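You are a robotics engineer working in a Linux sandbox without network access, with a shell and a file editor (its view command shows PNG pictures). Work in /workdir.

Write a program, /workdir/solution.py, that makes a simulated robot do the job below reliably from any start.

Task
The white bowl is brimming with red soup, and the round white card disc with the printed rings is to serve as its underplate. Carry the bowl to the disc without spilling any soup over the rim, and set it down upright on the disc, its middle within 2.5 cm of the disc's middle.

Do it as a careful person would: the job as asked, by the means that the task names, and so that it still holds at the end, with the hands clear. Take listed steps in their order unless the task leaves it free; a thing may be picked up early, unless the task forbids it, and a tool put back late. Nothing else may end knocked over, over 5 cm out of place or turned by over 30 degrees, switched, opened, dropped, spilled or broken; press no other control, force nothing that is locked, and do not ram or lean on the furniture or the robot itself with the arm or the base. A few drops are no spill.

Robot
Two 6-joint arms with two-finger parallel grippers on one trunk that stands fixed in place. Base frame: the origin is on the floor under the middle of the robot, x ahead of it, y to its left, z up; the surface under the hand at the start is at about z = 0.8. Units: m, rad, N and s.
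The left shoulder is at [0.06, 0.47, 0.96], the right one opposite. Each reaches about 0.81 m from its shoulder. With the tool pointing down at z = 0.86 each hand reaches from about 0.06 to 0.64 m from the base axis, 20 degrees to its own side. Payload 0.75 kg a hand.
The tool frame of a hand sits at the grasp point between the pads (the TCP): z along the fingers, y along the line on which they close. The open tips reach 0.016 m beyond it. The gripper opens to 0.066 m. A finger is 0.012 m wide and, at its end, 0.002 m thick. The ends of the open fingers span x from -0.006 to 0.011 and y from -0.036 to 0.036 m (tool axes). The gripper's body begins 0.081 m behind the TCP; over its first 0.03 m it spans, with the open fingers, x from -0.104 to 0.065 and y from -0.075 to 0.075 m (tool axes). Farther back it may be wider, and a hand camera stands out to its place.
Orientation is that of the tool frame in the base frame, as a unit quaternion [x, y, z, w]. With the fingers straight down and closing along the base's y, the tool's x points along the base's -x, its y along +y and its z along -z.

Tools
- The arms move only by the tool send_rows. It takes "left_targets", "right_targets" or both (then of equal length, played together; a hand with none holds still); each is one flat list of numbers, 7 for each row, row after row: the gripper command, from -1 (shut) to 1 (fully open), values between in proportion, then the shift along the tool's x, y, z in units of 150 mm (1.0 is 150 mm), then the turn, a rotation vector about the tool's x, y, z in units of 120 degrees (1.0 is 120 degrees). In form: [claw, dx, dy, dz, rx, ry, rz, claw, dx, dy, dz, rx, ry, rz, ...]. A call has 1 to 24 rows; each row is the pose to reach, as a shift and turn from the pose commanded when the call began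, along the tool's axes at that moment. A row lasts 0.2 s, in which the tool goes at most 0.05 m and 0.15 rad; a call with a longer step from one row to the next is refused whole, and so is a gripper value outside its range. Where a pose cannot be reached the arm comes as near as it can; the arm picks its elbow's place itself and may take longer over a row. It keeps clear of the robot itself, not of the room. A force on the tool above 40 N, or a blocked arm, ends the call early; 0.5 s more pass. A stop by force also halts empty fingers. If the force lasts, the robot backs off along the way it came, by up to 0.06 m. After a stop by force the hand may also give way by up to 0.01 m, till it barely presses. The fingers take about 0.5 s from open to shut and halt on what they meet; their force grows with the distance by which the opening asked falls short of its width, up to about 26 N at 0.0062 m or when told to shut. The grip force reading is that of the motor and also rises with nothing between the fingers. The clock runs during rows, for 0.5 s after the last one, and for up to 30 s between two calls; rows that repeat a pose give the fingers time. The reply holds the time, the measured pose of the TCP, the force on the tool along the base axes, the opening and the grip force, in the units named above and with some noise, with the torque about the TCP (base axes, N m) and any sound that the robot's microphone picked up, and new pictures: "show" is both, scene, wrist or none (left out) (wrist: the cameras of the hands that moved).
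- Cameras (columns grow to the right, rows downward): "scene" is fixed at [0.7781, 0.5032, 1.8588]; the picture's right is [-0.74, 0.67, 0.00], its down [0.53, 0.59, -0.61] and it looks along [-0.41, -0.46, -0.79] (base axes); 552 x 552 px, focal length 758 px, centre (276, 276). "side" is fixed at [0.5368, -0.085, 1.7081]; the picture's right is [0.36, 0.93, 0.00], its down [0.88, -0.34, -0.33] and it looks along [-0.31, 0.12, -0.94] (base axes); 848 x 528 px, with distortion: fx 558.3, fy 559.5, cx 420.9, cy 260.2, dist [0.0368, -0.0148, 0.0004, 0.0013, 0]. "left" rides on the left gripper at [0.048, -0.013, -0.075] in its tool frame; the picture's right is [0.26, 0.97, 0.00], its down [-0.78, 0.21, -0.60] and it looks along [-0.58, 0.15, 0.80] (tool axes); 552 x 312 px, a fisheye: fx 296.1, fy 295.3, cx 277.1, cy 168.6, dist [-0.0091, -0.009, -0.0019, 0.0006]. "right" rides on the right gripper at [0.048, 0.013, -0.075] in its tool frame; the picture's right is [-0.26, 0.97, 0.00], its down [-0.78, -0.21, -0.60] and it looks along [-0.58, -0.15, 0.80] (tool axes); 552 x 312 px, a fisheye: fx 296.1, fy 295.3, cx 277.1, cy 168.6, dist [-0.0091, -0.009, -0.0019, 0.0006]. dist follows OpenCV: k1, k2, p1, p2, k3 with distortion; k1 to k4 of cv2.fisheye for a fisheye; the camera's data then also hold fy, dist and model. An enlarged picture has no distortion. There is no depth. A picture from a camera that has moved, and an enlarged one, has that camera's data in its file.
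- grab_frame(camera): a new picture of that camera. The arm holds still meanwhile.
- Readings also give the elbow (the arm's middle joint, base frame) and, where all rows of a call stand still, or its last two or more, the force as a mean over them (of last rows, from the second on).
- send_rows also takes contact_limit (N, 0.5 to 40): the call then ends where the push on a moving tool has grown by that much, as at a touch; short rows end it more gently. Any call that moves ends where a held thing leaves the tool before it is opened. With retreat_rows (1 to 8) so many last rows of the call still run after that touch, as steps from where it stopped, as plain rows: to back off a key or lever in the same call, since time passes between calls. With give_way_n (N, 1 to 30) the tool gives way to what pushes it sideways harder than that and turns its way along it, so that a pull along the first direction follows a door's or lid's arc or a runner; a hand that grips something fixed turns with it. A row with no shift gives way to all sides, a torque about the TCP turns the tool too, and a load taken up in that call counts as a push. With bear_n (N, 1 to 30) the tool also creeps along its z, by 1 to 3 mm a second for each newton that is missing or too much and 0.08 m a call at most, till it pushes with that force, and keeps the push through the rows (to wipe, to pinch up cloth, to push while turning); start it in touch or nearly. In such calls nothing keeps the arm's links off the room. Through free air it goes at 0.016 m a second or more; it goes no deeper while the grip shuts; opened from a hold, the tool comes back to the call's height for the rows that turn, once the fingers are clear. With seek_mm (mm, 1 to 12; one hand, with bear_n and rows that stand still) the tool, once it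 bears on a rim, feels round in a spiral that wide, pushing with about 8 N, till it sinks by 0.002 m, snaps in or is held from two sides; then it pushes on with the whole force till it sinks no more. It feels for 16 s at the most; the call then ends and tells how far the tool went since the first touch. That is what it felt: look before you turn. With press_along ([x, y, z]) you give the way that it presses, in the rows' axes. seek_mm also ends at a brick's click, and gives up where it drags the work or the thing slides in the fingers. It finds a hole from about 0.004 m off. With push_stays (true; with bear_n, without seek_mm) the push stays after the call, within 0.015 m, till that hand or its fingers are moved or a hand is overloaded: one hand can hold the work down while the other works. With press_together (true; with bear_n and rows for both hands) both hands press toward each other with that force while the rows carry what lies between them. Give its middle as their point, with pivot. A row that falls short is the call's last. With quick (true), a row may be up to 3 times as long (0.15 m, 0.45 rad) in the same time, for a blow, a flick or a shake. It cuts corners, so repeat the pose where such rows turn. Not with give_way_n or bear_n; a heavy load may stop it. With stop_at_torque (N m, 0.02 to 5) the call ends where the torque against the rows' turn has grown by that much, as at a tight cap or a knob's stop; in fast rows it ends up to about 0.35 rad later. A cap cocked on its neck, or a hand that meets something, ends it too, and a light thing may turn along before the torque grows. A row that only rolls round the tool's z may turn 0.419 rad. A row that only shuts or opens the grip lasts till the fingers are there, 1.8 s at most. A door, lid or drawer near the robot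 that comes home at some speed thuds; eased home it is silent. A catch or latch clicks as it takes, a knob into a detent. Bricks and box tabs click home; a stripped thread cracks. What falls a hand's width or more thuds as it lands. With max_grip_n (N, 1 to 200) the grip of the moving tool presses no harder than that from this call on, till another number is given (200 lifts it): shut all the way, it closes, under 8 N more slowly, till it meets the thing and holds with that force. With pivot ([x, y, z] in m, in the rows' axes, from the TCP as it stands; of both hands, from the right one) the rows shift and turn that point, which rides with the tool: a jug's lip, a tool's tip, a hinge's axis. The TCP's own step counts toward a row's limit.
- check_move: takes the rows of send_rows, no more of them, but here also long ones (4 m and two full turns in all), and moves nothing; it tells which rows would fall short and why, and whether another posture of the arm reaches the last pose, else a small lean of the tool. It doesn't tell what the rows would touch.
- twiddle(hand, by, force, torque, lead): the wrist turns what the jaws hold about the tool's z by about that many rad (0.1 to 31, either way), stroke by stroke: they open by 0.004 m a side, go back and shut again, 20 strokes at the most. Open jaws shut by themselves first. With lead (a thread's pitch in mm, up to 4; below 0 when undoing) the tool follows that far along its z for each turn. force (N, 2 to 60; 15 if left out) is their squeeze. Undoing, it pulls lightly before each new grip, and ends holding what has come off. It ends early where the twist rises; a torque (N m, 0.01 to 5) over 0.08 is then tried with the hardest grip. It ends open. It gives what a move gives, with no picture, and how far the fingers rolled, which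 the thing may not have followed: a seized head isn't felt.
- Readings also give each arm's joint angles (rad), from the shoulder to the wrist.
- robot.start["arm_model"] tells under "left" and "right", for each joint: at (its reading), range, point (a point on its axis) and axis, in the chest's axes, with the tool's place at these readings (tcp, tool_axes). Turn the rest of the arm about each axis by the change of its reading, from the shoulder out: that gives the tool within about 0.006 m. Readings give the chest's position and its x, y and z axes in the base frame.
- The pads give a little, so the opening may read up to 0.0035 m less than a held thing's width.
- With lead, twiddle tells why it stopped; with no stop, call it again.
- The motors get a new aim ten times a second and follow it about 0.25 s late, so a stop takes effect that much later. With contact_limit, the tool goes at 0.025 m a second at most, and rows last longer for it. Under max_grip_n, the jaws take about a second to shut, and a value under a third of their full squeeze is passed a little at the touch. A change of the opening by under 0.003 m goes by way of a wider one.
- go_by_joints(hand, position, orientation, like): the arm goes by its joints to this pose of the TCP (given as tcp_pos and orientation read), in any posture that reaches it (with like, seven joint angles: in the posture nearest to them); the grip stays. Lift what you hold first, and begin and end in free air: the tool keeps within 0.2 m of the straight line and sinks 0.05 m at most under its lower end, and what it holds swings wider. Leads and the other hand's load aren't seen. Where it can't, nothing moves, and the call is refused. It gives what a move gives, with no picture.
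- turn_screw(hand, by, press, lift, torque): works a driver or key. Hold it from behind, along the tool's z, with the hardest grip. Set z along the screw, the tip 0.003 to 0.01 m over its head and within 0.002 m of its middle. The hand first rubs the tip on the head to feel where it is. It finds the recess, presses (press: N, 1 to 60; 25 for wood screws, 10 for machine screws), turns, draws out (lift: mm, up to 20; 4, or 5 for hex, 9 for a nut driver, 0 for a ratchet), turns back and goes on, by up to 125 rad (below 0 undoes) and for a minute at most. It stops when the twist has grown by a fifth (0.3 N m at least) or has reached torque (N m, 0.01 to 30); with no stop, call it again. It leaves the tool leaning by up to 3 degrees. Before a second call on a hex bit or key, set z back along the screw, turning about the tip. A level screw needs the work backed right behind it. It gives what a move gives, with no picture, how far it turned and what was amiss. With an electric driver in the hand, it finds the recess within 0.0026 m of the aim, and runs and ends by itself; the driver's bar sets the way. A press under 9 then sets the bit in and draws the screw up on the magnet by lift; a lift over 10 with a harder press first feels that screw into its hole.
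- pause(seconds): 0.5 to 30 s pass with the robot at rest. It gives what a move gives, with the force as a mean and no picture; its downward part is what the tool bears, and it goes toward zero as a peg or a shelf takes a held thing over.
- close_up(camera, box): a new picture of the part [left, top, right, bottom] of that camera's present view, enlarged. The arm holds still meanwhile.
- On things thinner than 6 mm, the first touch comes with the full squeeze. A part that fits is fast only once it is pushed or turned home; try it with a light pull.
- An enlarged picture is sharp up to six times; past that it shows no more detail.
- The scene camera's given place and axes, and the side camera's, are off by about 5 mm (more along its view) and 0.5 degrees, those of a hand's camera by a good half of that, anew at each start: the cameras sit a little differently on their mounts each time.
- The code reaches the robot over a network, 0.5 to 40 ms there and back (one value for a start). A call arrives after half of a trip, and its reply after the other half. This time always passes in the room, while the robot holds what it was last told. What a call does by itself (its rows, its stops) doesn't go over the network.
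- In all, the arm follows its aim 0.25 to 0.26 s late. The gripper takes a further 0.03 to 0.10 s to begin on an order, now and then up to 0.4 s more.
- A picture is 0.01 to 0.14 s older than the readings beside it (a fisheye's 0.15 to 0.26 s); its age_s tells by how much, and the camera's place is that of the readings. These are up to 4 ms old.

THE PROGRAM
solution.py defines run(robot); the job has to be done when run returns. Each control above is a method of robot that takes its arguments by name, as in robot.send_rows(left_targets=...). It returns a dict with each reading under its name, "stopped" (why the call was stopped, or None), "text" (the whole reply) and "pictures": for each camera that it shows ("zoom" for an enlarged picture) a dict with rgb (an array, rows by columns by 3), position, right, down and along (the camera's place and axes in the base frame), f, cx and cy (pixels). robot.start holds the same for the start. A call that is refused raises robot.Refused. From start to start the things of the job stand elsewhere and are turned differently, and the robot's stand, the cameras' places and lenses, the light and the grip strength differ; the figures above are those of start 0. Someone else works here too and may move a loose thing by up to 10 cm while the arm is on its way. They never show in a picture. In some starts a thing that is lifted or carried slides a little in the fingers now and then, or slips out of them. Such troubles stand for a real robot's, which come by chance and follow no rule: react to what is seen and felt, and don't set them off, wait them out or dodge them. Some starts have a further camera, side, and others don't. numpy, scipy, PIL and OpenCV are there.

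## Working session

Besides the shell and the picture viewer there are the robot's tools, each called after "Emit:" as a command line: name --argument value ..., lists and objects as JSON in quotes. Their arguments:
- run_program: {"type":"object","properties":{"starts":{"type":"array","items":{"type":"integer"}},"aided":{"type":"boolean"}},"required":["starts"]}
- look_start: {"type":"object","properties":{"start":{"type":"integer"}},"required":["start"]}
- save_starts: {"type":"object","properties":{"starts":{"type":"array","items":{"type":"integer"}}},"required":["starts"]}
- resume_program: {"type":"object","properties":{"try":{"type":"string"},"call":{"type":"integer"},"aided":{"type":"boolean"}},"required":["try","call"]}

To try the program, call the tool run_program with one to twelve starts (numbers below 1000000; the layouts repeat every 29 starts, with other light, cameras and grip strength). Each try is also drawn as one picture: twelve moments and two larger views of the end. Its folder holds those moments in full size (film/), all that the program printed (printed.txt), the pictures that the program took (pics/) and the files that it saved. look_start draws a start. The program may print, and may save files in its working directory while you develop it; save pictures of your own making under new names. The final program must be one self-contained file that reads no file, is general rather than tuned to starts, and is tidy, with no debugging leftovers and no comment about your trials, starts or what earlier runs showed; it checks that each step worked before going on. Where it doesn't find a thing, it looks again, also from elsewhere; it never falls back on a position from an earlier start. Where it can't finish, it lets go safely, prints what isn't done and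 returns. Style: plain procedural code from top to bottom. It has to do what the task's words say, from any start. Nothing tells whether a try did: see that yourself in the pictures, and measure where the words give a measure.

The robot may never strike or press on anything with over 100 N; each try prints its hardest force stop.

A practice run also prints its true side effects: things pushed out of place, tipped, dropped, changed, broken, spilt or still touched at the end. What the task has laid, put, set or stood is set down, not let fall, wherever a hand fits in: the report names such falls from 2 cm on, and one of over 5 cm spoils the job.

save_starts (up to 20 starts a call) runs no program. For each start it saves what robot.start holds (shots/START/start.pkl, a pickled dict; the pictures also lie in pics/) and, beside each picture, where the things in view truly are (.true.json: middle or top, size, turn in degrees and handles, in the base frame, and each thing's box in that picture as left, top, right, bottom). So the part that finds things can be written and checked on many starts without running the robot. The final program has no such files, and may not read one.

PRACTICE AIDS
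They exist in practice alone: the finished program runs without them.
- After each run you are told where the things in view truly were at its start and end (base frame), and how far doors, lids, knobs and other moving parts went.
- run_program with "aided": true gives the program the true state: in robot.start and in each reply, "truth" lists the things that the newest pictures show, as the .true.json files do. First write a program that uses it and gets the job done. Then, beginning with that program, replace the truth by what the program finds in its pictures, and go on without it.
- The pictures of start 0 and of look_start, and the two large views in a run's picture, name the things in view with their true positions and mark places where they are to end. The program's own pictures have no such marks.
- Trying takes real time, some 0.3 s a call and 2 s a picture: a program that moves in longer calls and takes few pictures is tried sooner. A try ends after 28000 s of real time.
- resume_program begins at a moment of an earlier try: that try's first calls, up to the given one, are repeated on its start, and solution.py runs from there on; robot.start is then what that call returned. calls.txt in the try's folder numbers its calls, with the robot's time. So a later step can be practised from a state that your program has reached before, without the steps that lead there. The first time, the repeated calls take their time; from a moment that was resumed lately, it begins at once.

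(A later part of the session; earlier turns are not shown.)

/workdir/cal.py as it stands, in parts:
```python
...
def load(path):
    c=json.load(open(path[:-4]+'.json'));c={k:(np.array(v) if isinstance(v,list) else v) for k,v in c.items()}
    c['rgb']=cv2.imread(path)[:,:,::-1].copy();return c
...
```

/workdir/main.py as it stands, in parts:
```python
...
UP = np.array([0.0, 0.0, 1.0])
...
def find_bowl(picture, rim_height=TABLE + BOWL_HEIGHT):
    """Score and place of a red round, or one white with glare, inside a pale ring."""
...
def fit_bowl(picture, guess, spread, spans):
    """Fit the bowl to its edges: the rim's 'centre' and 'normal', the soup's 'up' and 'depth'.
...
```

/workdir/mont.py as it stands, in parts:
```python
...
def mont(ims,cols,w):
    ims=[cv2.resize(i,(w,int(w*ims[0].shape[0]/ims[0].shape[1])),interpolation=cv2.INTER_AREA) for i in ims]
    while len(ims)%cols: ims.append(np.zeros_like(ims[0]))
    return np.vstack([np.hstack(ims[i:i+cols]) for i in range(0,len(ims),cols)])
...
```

```bash
cd /workdir && cat runs/013_start6/log.txt runs/013_start10/log.txt
```

```text
survey 0.85 [0.366 0.015 0.851] 0.96 [0.496 0.172 0.802]
standing 0.76 [0.37 0.014 0.851] [(55, 67), (54, 67)]
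h100 t13 z939.8 el96 lag [ 0.5 -0.3 -0.5] F15/-1 op66.1/0 | n 55 67 tilt [0.1 0.2] d5.7 c [ -4.9 -58.7 108.1] [ 1.3 -15.1] cz851.8 up [-1.6 -0.7] | [370 14 826] 0 68.0
standing 0.58 [0.364 0.012 0.852] [(60, 59), (60, 60)]
h45 t16 z889.1 el96 lag [ 0.4 0.4 -0.6] F6/6 op66.1/0 | n 60 60 tilt [0.2 0.1] d5.7 c [ 4.3 -52.6 55.3] [ -0.4 -15.7] cz850.9 up [-1.8 -0.5] | [370 14 826] 0 68.0
standing 0.27 [0.351 0.004 0.851] [(51, 52)]
h0 t20 z844.0 el96 lag [ 0.2 0.2 -0.9] F13/3 op32.0/0 | n 51 52 tilt [ 0.1 -0. ] d5.4 c [ 5.4 -52.8 7.1] [ -0.3 -15.2] cz851.9 up [-2.1 -0.1] | [370 14 826] 0 68.0
standing 0.23 [0.344 0.006 0.852] [(40, 52)]
fix t22 z841.0 el96 lag [-1.6 0.8 -0.6] F15/-3 op32.0/0 | n 40 52 tilt [0.2 0.1] d5.2 c [ 1.7 -55. 5.2] [ -0.4 -15.6] cz851.8 up [-1.9 -0.1] | [370 14 826] 0 68.0
standing 0.22 [ 0.346 -0.009 0.852] [(37, 52)]
fix t24 z840.5 el97 lag [-1.9 0.4 -0.2] F13/-7 op32.0/0 | n 37 52 tilt [0.4 0.2] d5.2 c [ -1.5 -59.1 5.3] [ -0.4 -14.7] cz851.8 up [-1.8 0. ] | [370 14 826] 0 68.0
standing 0.24 [0.35 0.008 0.852] [(42, 54)]
fix t26 z844.7 el97 lag [-1.8 0. -0.5] F10/-5 op32.0/0 | n 42 54 tilt [0.4 0.2] d5.2 c [ -2.1 -53.8 9.6] [ 0.5 -16.2] cz851.7 up [-1.9 -0.2] | [370 14 826] 0 68.0
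ref t26 z844.7 el97 lag [-1.8 0. -0.5] F10/-5 op32.0/0 | n 42 54 tilt [0.4 0.2] d5.2 c [ -2.1 -53.8 9.6] [ 0.5 -16.2] cz851.7 up [-1.9 -0.2] | [370 14 826] 0 68.0
p0 t28 z845.5 el97 lag [-1.7 0. -0.2] F9/0 op5.5/4 | [370 14 826] 0 67.0
p5 t34 z847.4 el97 lag [-1.5 0. -0.3] F9/1 op3.9/4 | [369 12 826] 0 65.0
shut t37 z847.9 el97 lag [-1.4 -0. -0.3] F4/-1 op3.7/30 | [369 12 826] 0 65.0
firm True
held t38 z848.0 el97 lag [-1.4 -0. -0.3] F2/-1 op3.7/30 | n 35 42 tilt [0.4 0.1] d5.2 c [ 3.2 -52.9 12.2] [ -0.1 -16.4] cz852.7 up [-1.9 0.2] | [369 12 826] 0 65.0
lift t41 z847.9 el97 lag [-2.3 0. 0.1] F14/-5 op3.7/30 | n 35 41 tilt [ 0.4 -0.1] d5.2 c [ 3.2 -52.8 12.2] [ 0.1 -16.5] cz852.3 up [-1.9 -0.1] | [368 13 826] 0 65.0
lift t44 z848.6 el97 lag [-2.6 -0. -0.3] F12/-8 op3.7/30 | n 43 41 tilt [-0. -0.6] d5.2 c [ 3.7 -53.4 11.7] [ 0.1 -16.5] cz853.0 up [-1.9 -0.3] | [365 14 826] 1 65.0
lift t46 z852.0 el97 lag [-2.7 -0.1 -0.3] F15/-13 op3.7/30 | n 39 41 tilt [ 0.1 -0.5] d5.2 c [ 3.5 -53.4 12.1] [ 0.3 -16.5] cz856.3 up [-2. -0.2] | [365 14 830] 1 65.0
lift t49 z856.9 el97 lag [-2.6 0.1 -0.5] F18/-9 op3.7/30 | n 38 41 tilt [ 0. -0.1] d5.2 c [ 3.5 -53.2 12.4] [ 0.3 -16.4] cz861.2 up [-2.2 -0.2] | [366 14 835] 0 65.0
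lift t52 z862.3 el97 lag [-2.4 -0.1 -0.2] F15/-12 op3.7/30 | n 35 41 tilt [0.1 0.2] d5.2 c [ 3.6 -53.4 12.2] [ 0.2 -16.6] cz867.2 up [-2. -0.2] | [366 14 841] 0 65.0
carry t56 z861.0 el100 lag [-2.4 0.1 -0.4] F20/-9 op3.7/30 | n 35 37 tilt [-0. 0.4] d5.2 c [ 3.6 -53.3 12.2] [ 0.1 -16.6] cz865.8 up [-1.7 -0.4] | [390 45 840] 0 63.0
carry t60 z863.8 el102 lag [-2.5 0.3 -0.3] F19/-10 op3.7/30 | n 35 40 tilt [-0. 0.5] d5.2 c [ 3.6 -53.1 12.4] [ 0.1 -16.6] cz868.3 up [-1.7 -0.5] | [418 75 842] 0 67.0
carry t64 z864.8 el102 lag [-2.3 0.2 -0.3] F19/-9 op3.7/30 | n 35 42 tilt [-0.1 0.2] d5.2 c [ 3.5 -53.3 12.2] [ 0.3 -16.4] cz869.5 up [-2. -0.6] | [446 109 843] 0 72.0
carry t67 z863.7 el103 lag [ 0. 0.1 -0.5] F2/1 op3.7/30 | n 35 43 tilt [0.3 0.1] d5.2 c [ 3.6 -53.2 12.3] [ 0.4 -16.4] cz868.2 up [-1.9 -0.7] | [471 139 842] 0 76.0
carry t71 z862.8 el102 lag [ 0.1 -0.5 -0.1] F14/-3 op3.7/30 | n 36 40 tilt [ 0. -0.] d5.2 c [ 3.7 -53.4 12.6] [ 0.6 -16.6] cz866.9 up [-1.8 -1.2] | [499 172 841] 0 81.0
lower t74 z856.9 el102 lag [ 0.1 -0. -0.6] F5/2 op3.7/30 | n 37 41 tilt [ 0. -0.] d5.2 c [ 3.8 -53.6 12.8] [ 0.6 -16.4] cz860.7 up [-1.9 -1.2] | [500 172 835] 0 81.0
lower t77 z854.2 el102 lag [ 0.2 -0. -0.5] F2/2 op3.7/30 | n 37 40 tilt [0. 0.] d5.2 c [ 4. -54. 12.5] [ 0.7 -16.5] cz858.6 up [-2. -1.3] | [501 172 832] 0 81.0
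lower t80 z851.1 el102 lag [ 0.2 -0.1 -0.5] F3/2 op3.7/30 | n 37 40 tilt [0.1 0. ] d5.2 c [ 4. -53.7 12.7] [ 0.7 -16.6] cz855.2 up [-1.9 -1.3] | [502 172 829] 0 81.0
lower t82 z848.9 el102 lag [ 0.3 -0. -0.5] F8/4 op3.7/30 | n 36 41 tilt [0. 0.3] d5.2 c [ 3.8 -53.5 12.4] [ 0.6 -16.3] cz853.3 up [-2. -1.2] | [503 171 827] 0 81.0
lower t85 z848.5 el102 lag [ 0.6 -0. -0.5] F14/6 op3.7/30 | n 35 41 tilt [0.1 0.5] d5.2 c [ 3.7 -53.3 12.2] [ 0.5 -16.3] cz853.4 up [-1.9 -0.9] | [504 170 827] 1 81.0
lower t88 z848.4 el102 lag [ 1. 0.1 -1. ] F15/9 op3.7/30 | n 35 42 tilt [0. 0.6] d5.2 c [ 4. -53.5 12. ] [ 0.6 -16.1] cz853.5 up [-2. -0.9] | [504 170 827] 1 81.0
open t93 z848.3 el102 lag [ 0.9 0. -0.5] F1/1 op11.4/0 | [506 169 827] 0 81.0
survey 0.83 [ 0.429 -0.234 0.851] 0.93 [ 0.558 -0.01 0.802]
standing 0.71 [ 0.417 -0.229 0.851] [(63, 64), (62, 64)]
h100 t12 z944.2 el121 lag [ 1. 0.4 -0.6] F8/7 op65.9/0 | n 63 64 tilt [-0. -0.1] d5.7 c [ 5. 46.4 118.8] [ 4.8 17.1] cz843.2 up [-1.8 5.1] | [ 424 -229 826] 0 161.0
standing 0.58 [ 0.422 -0.222 0.843] [(52, 56), (52, 56)]
h45 t15 z880.4 el123 lag [ 0.7 0.5 -0.3] F8/7 op65.9/0 | n 52 56 tilt [ 0.2 -0.1] d5.7 c [ 9.8 58.1 50.9] [ 0.1 15.2] cz845.5 up [-2.3 4.6] | [ 424 -229 826] 0 161.0
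standing 0.17 [ 0.42 -0.224 0.845] [(29, 47)]
h0 t19 z840.3 el123 lag [ 0.8 -0.5 -0.1] F13/3 op32.2/0 | n 29 47 tilt [0.1 0.1] d5.5 c [ 6.2 55.2 9.1] [-0.1 15.7] cz845.7 up [-2.7 4.3] | [ 424 -229 826] 0 161.0
standing 0.18 [ 0.419 -0.221 0.846] [(30, 47)]
fix t21 z840.4 el123 lag [ 0.8 -0.5 -0.2] F13/3 op32.2/0 | n 30 47 tilt [0.1 0. ] d5.3 c [ 0.5 54.8 9.1] [ 0.1 15.9] cz846.2 up [-2.7 4.6] | [ 424 -229 826] 0 161.0
ref t21 z840.4 el123 lag [ 0.8 -0.5 -0.2] F13/3 op32.2/0 | n 30 47 tilt [0.1 0. ] d5.3 c [ 0.5 54.8 9.1] [ 0.1 15.9] cz846.2 up [-2.7 4.6] | [ 424 -229 826] 0 161.0
p0 t25 z840.8 el122 lag [ 0.7 -0.1 -0.3] F13/1 op3.7/3 | [ 422 -223 826] 0 169.0
shut t28 z840.8 el122 lag [ 0.7 -0.1 -0.3] F9/4 op3.7/22 | [ 421 -222 826] 0 169.0
firm True
held t28 z840.7 el122 lag [ 0.6 -0.1 -0.3] F8/4 op3.7/21 | n 35 40 tilt [ 0.6 -0.8] d5.3 c [ 6.6 53.4 9.6] [-0.3 15.3] cz845.2 up [-1.9 3.9] | [ 421 -222 826] 0 169.0
lift t31 z842.1 el122 lag [-1.4 -0.1 -0. ] F12/-12 op3.7/22 | n 42 39 tilt [0.4 0.2] d5.3 c [ 7.1 53.8 9.7] [ 0.3 14.9] cz845.3 up [-2.2 4.4] | [ 417 -223 826] 1 169.0
lift t34 z843.9 el122 lag [-1.7 -0.1 -0. ] F16/-12 op3.7/22 | n 46 40 tilt [-0.2 1. ] d5.3 c [ 7.4 53.8 10.8] [ 0.6 15.4] cz845.7 up [-2.4 4.5] | [ 414 -221 827] 2 170.0
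lift t37 z847.3 el122 lag [-1.7 -0.1 -0.5] F15/-12 op3.7/22 | n 45 40 tilt [-0. 0.6] d5.3 c [ 7.3 53.8 10.8] [ 0.6 15.8] cz849.9 up [-2.3 4.6] | [ 416 -220 831] 2 170.0
lift t40 z850.1 el122 lag [-1.9 -0.1 -0.1] F16/-12 op3.7/22 | n 46 40 tilt [0. 0.5] d5.3 c [ 7.6 53.9 10.8] [ 0.6 16. ] cz852.8 up [-2.2 4.7] | [ 416 -221 834] 2 170.0
lift t43 z853.1 el122 lag [-2. -0. -0.7] F16/-15 op3.7/22 | n 46 39 tilt [-0.1 0.7] d5.3 c [ 7.4 54. 10.7] [ 0.5 15.9] cz855.6 up [-2.2 4.7] | [ 415 -221 837] 2 169.0
lift t46 z857.9 el122 lag [-1.9 -0.1 -0.4] F16/-15 op3.7/22 | n 45 39 tilt [-0.1 0.1] d5.3 c [ 7.3 54.2 11.1] [ 0.7 15.9] cz861.0 up [-2.5 4.7] | [ 416 -220 842] 1 170.0
carry t50 z855.9 el113 lag [ 0.3 -0.6 -0.1] F15/-3 op3.7/22 | n 34 40 tilt [-0. -0.4] d5.3 c [ 7.3 53.7 10.5] [ 0.5 16. ] cz859.2 up [-2.3 4.7] | [ 439 -185 841] 1 177.0
carry t54 z858.2 el103 lag [ 0.3 -0.6 -0.3] F17/-3 op3.7/22 | n 37 40 tilt [-0.2 0.1] d5.3 c [ 7. 53.6 10.8] [ 0.1 15.9] cz860.9 up [-2.5 4.4] | [ 462 -149 843] 1 179.0
carry t58 z859.3 el92 lag [ 0.1 -0.4 -0.4] F19/-3 op3.7/22 | n 36 40 tilt [-0.3 -0.2] d5.3 c [ 7.1 53.6 10.4] [ 0.2 15.9] cz862.4 up [-2.7 4.7] | [ 486 -111 845] 1 -179.0
carry t62 z858.0 el79 lag [ 0.1 -0.8 0.1] F22/-3 op3.7/22 | n 35 33 tilt [-0.5 -0.3] d5.3 c [ 7.1 53.9 10.6] [ 0.4 16.1] cz861.2 up [-3. 5.] | [509 -74 844] 1 -177.0
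carry t66 z858.4 el63 lag [-0.1 -0.5 -0.1] F26/-4 op3.7/22 | n 40 32 tilt [-0.6 0. ] d5.3 c [ 7.1 53.9 11. ] [ 0.5 15.9] cz860.7 up [-3.5 5. ] | [531 -36 844] 2 -175.0
carry t69 z859.3 el57 lag [-0.1 -0.6 -0.2] F30/-4 op3.7/22 | n 41 36 tilt [-0.5 0. ] d5.3 c [ 6.9 53.5 10.7] [ 0.4 16. ] cz861.7 up [-3.3 5.1] | [538 -24 845] 1 -174.0
carry t74 z857.0 el52 lag [-0.6 0.8 -1.3] F16/0 op3.7/22 | n 42 35 tilt [-0.3 0.5] d5.3 c [ 7.3 53.7 10.6] [ 0.3 16.2] cz858.8 up [-3.2 5.4] | [541 -16 842] 2 -173.0
carry t80 z860.6 el46 lag [-0.5 0.7 -0.9] F3/1 op3.7/22 | n 35 37 tilt [ 0. -0.] d5.3 c [ 7.3 53.8 10.6] [ 0.3 16.1] cz862.9 up [-3.3 5.3] | [547 -6 846] 1 -172.0
carry t85 z861.9 el41 lag [-0.4 0.9 -0.9] F5/2 op3.7/22 | n 37 38 tilt [-0.1 -0.5] d5.3 c [ 8. 54. 10.6] [ 0.8 16.2] cz864.6 up [-3.8 5.9] | [553 0 848] 1 -172.0
lower t88 z851.5 el42 lag [-0.6 0.4 -0.6] F22/-2 op3.7/22 | n 44 30 tilt [-0. 0.3] d5.3 c [ 7.5 54.1 10.9] [ 0.4 16.2] cz853.1 up [-3.5 5.6] | [552 -2 836] 1 -172.0
lower t91 z848.2 el41 lag [-0.7 0.6 -1. ] F34/-4 op3.7/22 | n 44 31 tilt [-0. 0.6] d5.3 c [ 7.4 53.9 11.1] [ 0.3 15.9] cz849.5 up [-3.6 5.2] | [552 -2 833] 2 -172.0
lower t94 z847.2 el41 lag [-0.5 0.7 -1.1] F13/-1 op3.7/22 | n 37 30 tilt [ 0. -0.1] d5.3 c [ 7.7 53.7 10.7] [ 0.3 16.2] cz849.3 up [-3.4 5.6] | [554 0 832] 1 -172.0
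lower t97 z842.8 el41 lag [-0.7 0.8 -1.1] F7/0 op3.7/22 | n 40 30 tilt [0.2 0.1] d5.3 c [ 7.6 53.9 10.7] [ 0.4 16.3] cz844.8 up [-3.4 5.6] | [554 0 828] 1 -172.0
lower t100 z841.4 el42 lag [-0.4 0.6 -0.8] F6/3 op3.7/22 | n 36 30 tilt [ 0.3 -0.4] d5.3 c [ 7.3 54.1 10.8] [ 0.6 15.9] cz843.8 up [-3.6 5.5] | [556 1 827] 0 -172.0
lower t102 z840.9 el41 lag [-0.4 1. -0.9] F32/-1 op3.7/22 | n 35 31 tilt [ 0. -1.] d5.3 c [ 8.1 54.3 10.1] [ 0.6 15.5] cz844.0 up [-3.6 5.6] | [556 1 827] 0 -172.0
lower t105 z840.9 el41 lag [ 0. 0.7 -0.9] F18/4 op3.7/22 | n 33 29 tilt [-0.1 -1.1] d5.3 c [ 7.5 54. 10.8] [ 0.4 15.5] cz843.7 up [-3.6 5.3] | [557 2 827] 1 -172.0
open t108 z840.5 el41 lag [-0. 0.7 -0.5] F6/4 op12.0/0 | [558 3 827] 0 -172.0
```

```bash
cd /workdir && cat > ev.py <<'E'
import pickle,sys
exec(open('main.py').read())
np.set_printoptions(precision=4,suppress=True,linewidth=170)
def loadlog(d):
    f=open(d+'/log.pkl','rb');L=[]
    while True:
        try: L.append(pickle.load(f))
        except EOFError: return L
def truth(r,name='bead bowl'): return next((t for t in r.get('truth',[]) if t['name']==name),None)
if __name__=='__main__':
  from mont import mont
  ims=[]
  for d in sys.argv[1:]:
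    L=loadlog(d);off=None;n0=None
    for i,(tag,r,B,H,z) in enumerate(L):
        if not z: continue
        c=z['scene'];t=truth(r);ce=np.array(t['centre'])+[0,0,.025]
        if off is None: off=find_bowl(c,ce[2])[1]-ce
        f=fit_bowl(c,dict(centre=ce+off,normal=UP,up=UP,depth=.0055),(.005,.04,.04,.0003),(.008,.004,.002))
        s,p=find_bowl(c,ce[2]);R=H['rotation']
        if n0 is None: n0=f['normal']
        print('%-6s'%tag,'n',f['soup_points'],f['rim_points'],'rim',np.degrees(R.T@(f['normal']-n0)).round(1)[:2],'soup',np.degrees(R.T@(f['normal']-f['up'])).round(1)[:2],'| wrist',B and np.degrees(R.T@(B['normal']-B['up'])).round(1)[:2],'| true',t['tilt'],'| fit',((f['centre']-ce)*1e3).round(1),'find %.2f'%s,((p-ce)*1e3).round(1)[:2])
        if i%5==0: ims.append(c['rgb'][:,:,::-1])
  cv2.imwrite('v/a.png',mont(ims,5,330))
E
python3 ev.py runs/013_start6 runs/013_start10
```

```text
ref    n 28 89 rim [0. 0.] soup [-2.6  1.9] | wrist [0.4 0.2] | true 0 | fit [-0.5  3.4  8.8] find 0.73 [-4.2  1.3]
held   n 34 81 rim [-0.2 -0.2] soup [-2.1  2.9] | wrist [0.4 0.1] | true 0 | fit [-2.   1.6  6.6] find 0.75 [-4.3  0.7]
lift   n 46 82 rim [-0.1 -0.3] soup [ 0.3 -0.2] | wrist [ 0.4 -0.1] | true 0 | fit [-1.1  2.4  7.7] find 0.75 [-3.8  0.5]
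lift   n 35 78 rim [-0.6 -0.9] soup [-2.6  2.2] | wrist [-0.  -0.6] | true 1 | fit [-1.5  1.8  6.7] find 0.74 [-3.9  0.8]
lift   n 51 79 rim [-0.6 -0.7] soup [-0.  -0.5] | wrist [ 0.1 -0.5] | true 1 | fit [-1.2  2.   6.3] find 0.74 [-3.5  1. ]
lift   n 53 82 rim [-0.4 -0.5] soup [-0.  -0.2] | wrist [ 0.  -0.1] | true 0 | fit [-1.   2.1  7. ] find 0.76 [-3.4  0.9]
lift   n 54 81 rim [-0.3 -0.2] soup [0.  0.1] | wrist [0.1 0.2] | true 0 | fit [-1.1  2.1  7. ] find 0.77 [-3.5  0.9]
carry  n 34 77 rim [-0.7  0.3] soup [-2.8  3.4] | wrist [-0.   0.4] | true 0 | fit [-1.9  2.3  5.9] find 0.73 [-3.9  1.8]
carry  n 40 74 rim [-0.6 -0.2] soup [-3.4  3.4] | wrist [-0.   0.5] | true 0 | fit [-2.4  2.2  6.2] find 0.74 [-4.1  1.9]
carry  n 48 72 rim [-0.8 -0.3] soup [-0.4  0.6] | wrist [-0.1  0.2] | true 0 | fit [-1.8  2.2  6.2] find 0.63 [-2.6  2.5]
carry  n 46 73 rim [-0.7 -0.2] soup [-0.1  0.5] | wrist [0.3 0.1] | true 0 | fit [-2.   2.6  4.8] find 0.63 [-2.1  3.6]
carry  n 22 73 rim [-1.1 -0.2] soup [-7.6 -0.7] | wrist [ 0. -0.] | true 0 | fit [-1.7  2.5  4.4] find 0.58 [-0.7  4. ]
lower  n 23 76 rim [-1.  -0.2] soup [-7.5 -0.8] | wrist [ 0. -0.] | true 0 | fit [-1.5  2.6  4.8] find 0.58 [-1.   3.8]
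lower  n 23 81 rim [-1. -0.] soup [-7.6 -0.7] | wrist [0. 0.] | true 0 | fit [-1.5  2.2  5.4] find 0.57 [-1.4  3. ]
lower  n 22 82 rim [-1.   0.1] soup [-7.5 -0.7] | wrist [0.1 0. ] | true 0 | fit [-2.1  2.3  5.1] find 0.57 [-2.2  2.9]
lower  n 21 83 rim [-1.   0.3] soup [-7.5 -0.7] | wrist [0.  0.3] | true 0 | fit [-2.6  2.8  5.1] find 0.56 [-2.8  3.5]
lower  n 22 83 rim [-1.1  0.8] soup [-7.5 -0.7] | wrist [0.1 0.5] | true 1 | fit [-2.3  3.5  5.8] find 0.56 [-2.8  4.1]
lower  n 23 83 rim [-1.1  0.8] soup [-7.6 -0.5] | wrist [0.  0.6] | true 1 | fit [-1.9  3.1  5.5] find 0.56 [-2.3  3.7]
open   n 22 83 rim [-0.9  0.3] soup [-7.2 -0.7] | wrist None | true 0 | fit [-2.3  2.5  4.6] find 0.58 [-2.6  3.3]
ref    n 71 107 rim [0. 0.] soup [-0.1 -0.3] | wrist [0.1 0. ] | true 0 | fit [ 4.4 -6.3  1. ] find 0.74 [ 4.7 -5.1]
held   n 61 103 rim [0.1 0.1] soup [0.1 0.1] | wrist [ 0.6 -0.8] | true 0 | fit [ 4.5 -6.9  0.4] find 0.72 [ 5.2 -5.2]
lift   n 53 102 rim [-0.2  1.1] soup [-0.   0.8] | wrist [0.4 0.2] | true 1 | fit [ 4.4 -6.6  0.8] find 0.73 [ 4.8 -4.9]
lift   n 47 104 rim [-0.8  2. ] soup [-0.5  1.5] | wrist [-0.2  1. ] | true 2 | fit [ 5.1 -6.4  1.1] find 0.72 [ 5.4 -4.9]
lift   n 54 104 rim [-0.7  1.4] soup [-0.4  1.1] | wrist [-0.   0.6] | true 2 | fit [ 4.8 -7.   0.7] find 0.73 [ 5.2 -5.4]
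lift   n 56 106 rim [-0.6  1.4] soup [-0.4  1.2] | wrist [0.  0.5] | true 2 | fit [ 4.6 -6.6  0.7] find 0.73 [ 5.  -4.9]
lift   n 51 104 rim [-0.7  1.6] soup [-0.4  1.4] | wrist [-0.1  0.7] | true 2 | fit [ 4.4 -7.1  0.2] find 0.73 [ 5.2 -5. ]
lift   n 62 104 rim [-0.7  0.8] soup [-0.5  0.7] | wrist [-0.1  0.1] | true 1 | fit [ 4.6 -6.5  1.2] find 0.73 [ 4.8 -5.2]
carry  n 63 108 rim [-0.6  0.4] soup [-0.5  0.4] | wrist [-0.  -0.4] | true 1 | fit [ 4.2 -6.5  1.2] find 0.75 [ 4.4 -5.4]
carry  n 51 96 rim [-0.8  0.8] soup [-0.6  0.7] | wrist [-0.2  0.1] | true 1 | fit [ 4.3 -6.1  1.5] find 0.76 [ 4.5 -5.2]
carry  n 55 98 rim [-0.9  0.6] soup [-0.7  0.5] | wrist [-0.3 -0.2] | true 1 | fit [ 3.4 -6.1  0.7] find 0.77 [ 3.9 -4.9]
carry  n 56 91 rim [-1.5  0.4] soup [-1.1  0.3] | wrist [-0.5 -0.3] | true 1 | fit [ 2.9 -6.3  0.1] find 0.76 [ 3.8 -4.8]
carry  n 48 86 rim [-1.7  0.8] soup [-1.2  0.5] | wrist [-0.6  0. ] | true 2 | fit [ 3.4 -6.7  0.3] find 0.73 [ 4.5 -4.9]
carry  n 47 78 rim [-1.6  0.7] soup [-1.1  0.4] | wrist [-0.5  0. ] | true 1 | fit [ 2.7 -6.6  0.2] find 0.73 [ 4.5 -4.5]
carry  n 38 78 rim [-1.7  1.3] soup [-0.8  1.1] | wrist [-0.3  0.5] | true 2 | fit [ 3.1 -6.5 -0.3] find 0.75 [ 5.5 -3.7]
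carry  n 55 83 rim [-1.3  0.8] soup [-0.8  0.3] | wrist [ 0. -0.] | true 1 | fit [ 3.  -6.4 -0.3] find 0.78 [ 5.6 -3.7]
carry  n 60 86 rim [-0.9  0.3] soup [-0.6  0.1] | wrist [-0.1 -0.5] | true 1 | fit [ 2.3 -6.1  0.3] find 0.75 [ 4.1 -4.1]
lower  n 44 88 rim [-1.4  1.1] soup [-0.6  0.7] | wrist [-0.   0.3] | true 1 | fit [ 2.6 -5.4  0.8] find 0.76 [ 4.  -3.6]
lower  n 44 87 rim [-1.   1.3] soup [-0.5  1. ] | wrist [-0.   0.6] | true 2 | fit [ 2.9 -5.3  0.3] find 0.76 [ 4.3 -3.6]
lower  n 50 96 rim [-1.   0.8] soup [-0.4  0.4] | wrist [ 0.  -0.1] | true 1 | fit [ 2.7 -6.3  0.7] find 0.70 [ 3.5 -5.1]
lower  n 48 96 rim [-0.8  0.8] soup [-0.3  0.8] | wrist [0.2 0.1] | true 1 | fit [ 3.3 -6.1  0.5] find 0.71 [ 3.9 -5. ]
lower  n 57 96 rim [-0.5  0.3] soup [-0.3  0.3] | wrist [ 0.3 -0.4] | true 0 | fit [ 2.3 -6.4  1. ] find 0.70 [ 2.7 -5.5]
lower  n 65 89 rim [-0.3  0. ] soup [-0.2 -0. ] | wrist [ 0. -1.] | true 0 | fit [ 2.9 -6.2  1.2] find 0.70 [ 3.2 -5.2]
lower  n 68 98 rim [-0.7 -0.3] soup [-0.4 -0.2] | wrist [-0.1 -1.1] | true 1 | fit [ 2.6 -6.4  1.1] find 0.70 [ 2.8 -5.4]
open   n 79 91 rim [-0.3 -0. ] soup [ 0.1 -0.5] | wrist None | true 0 | fit [ 2.8 -5.9  1.5] find 0.73 [ 2.8 -4.9]
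```

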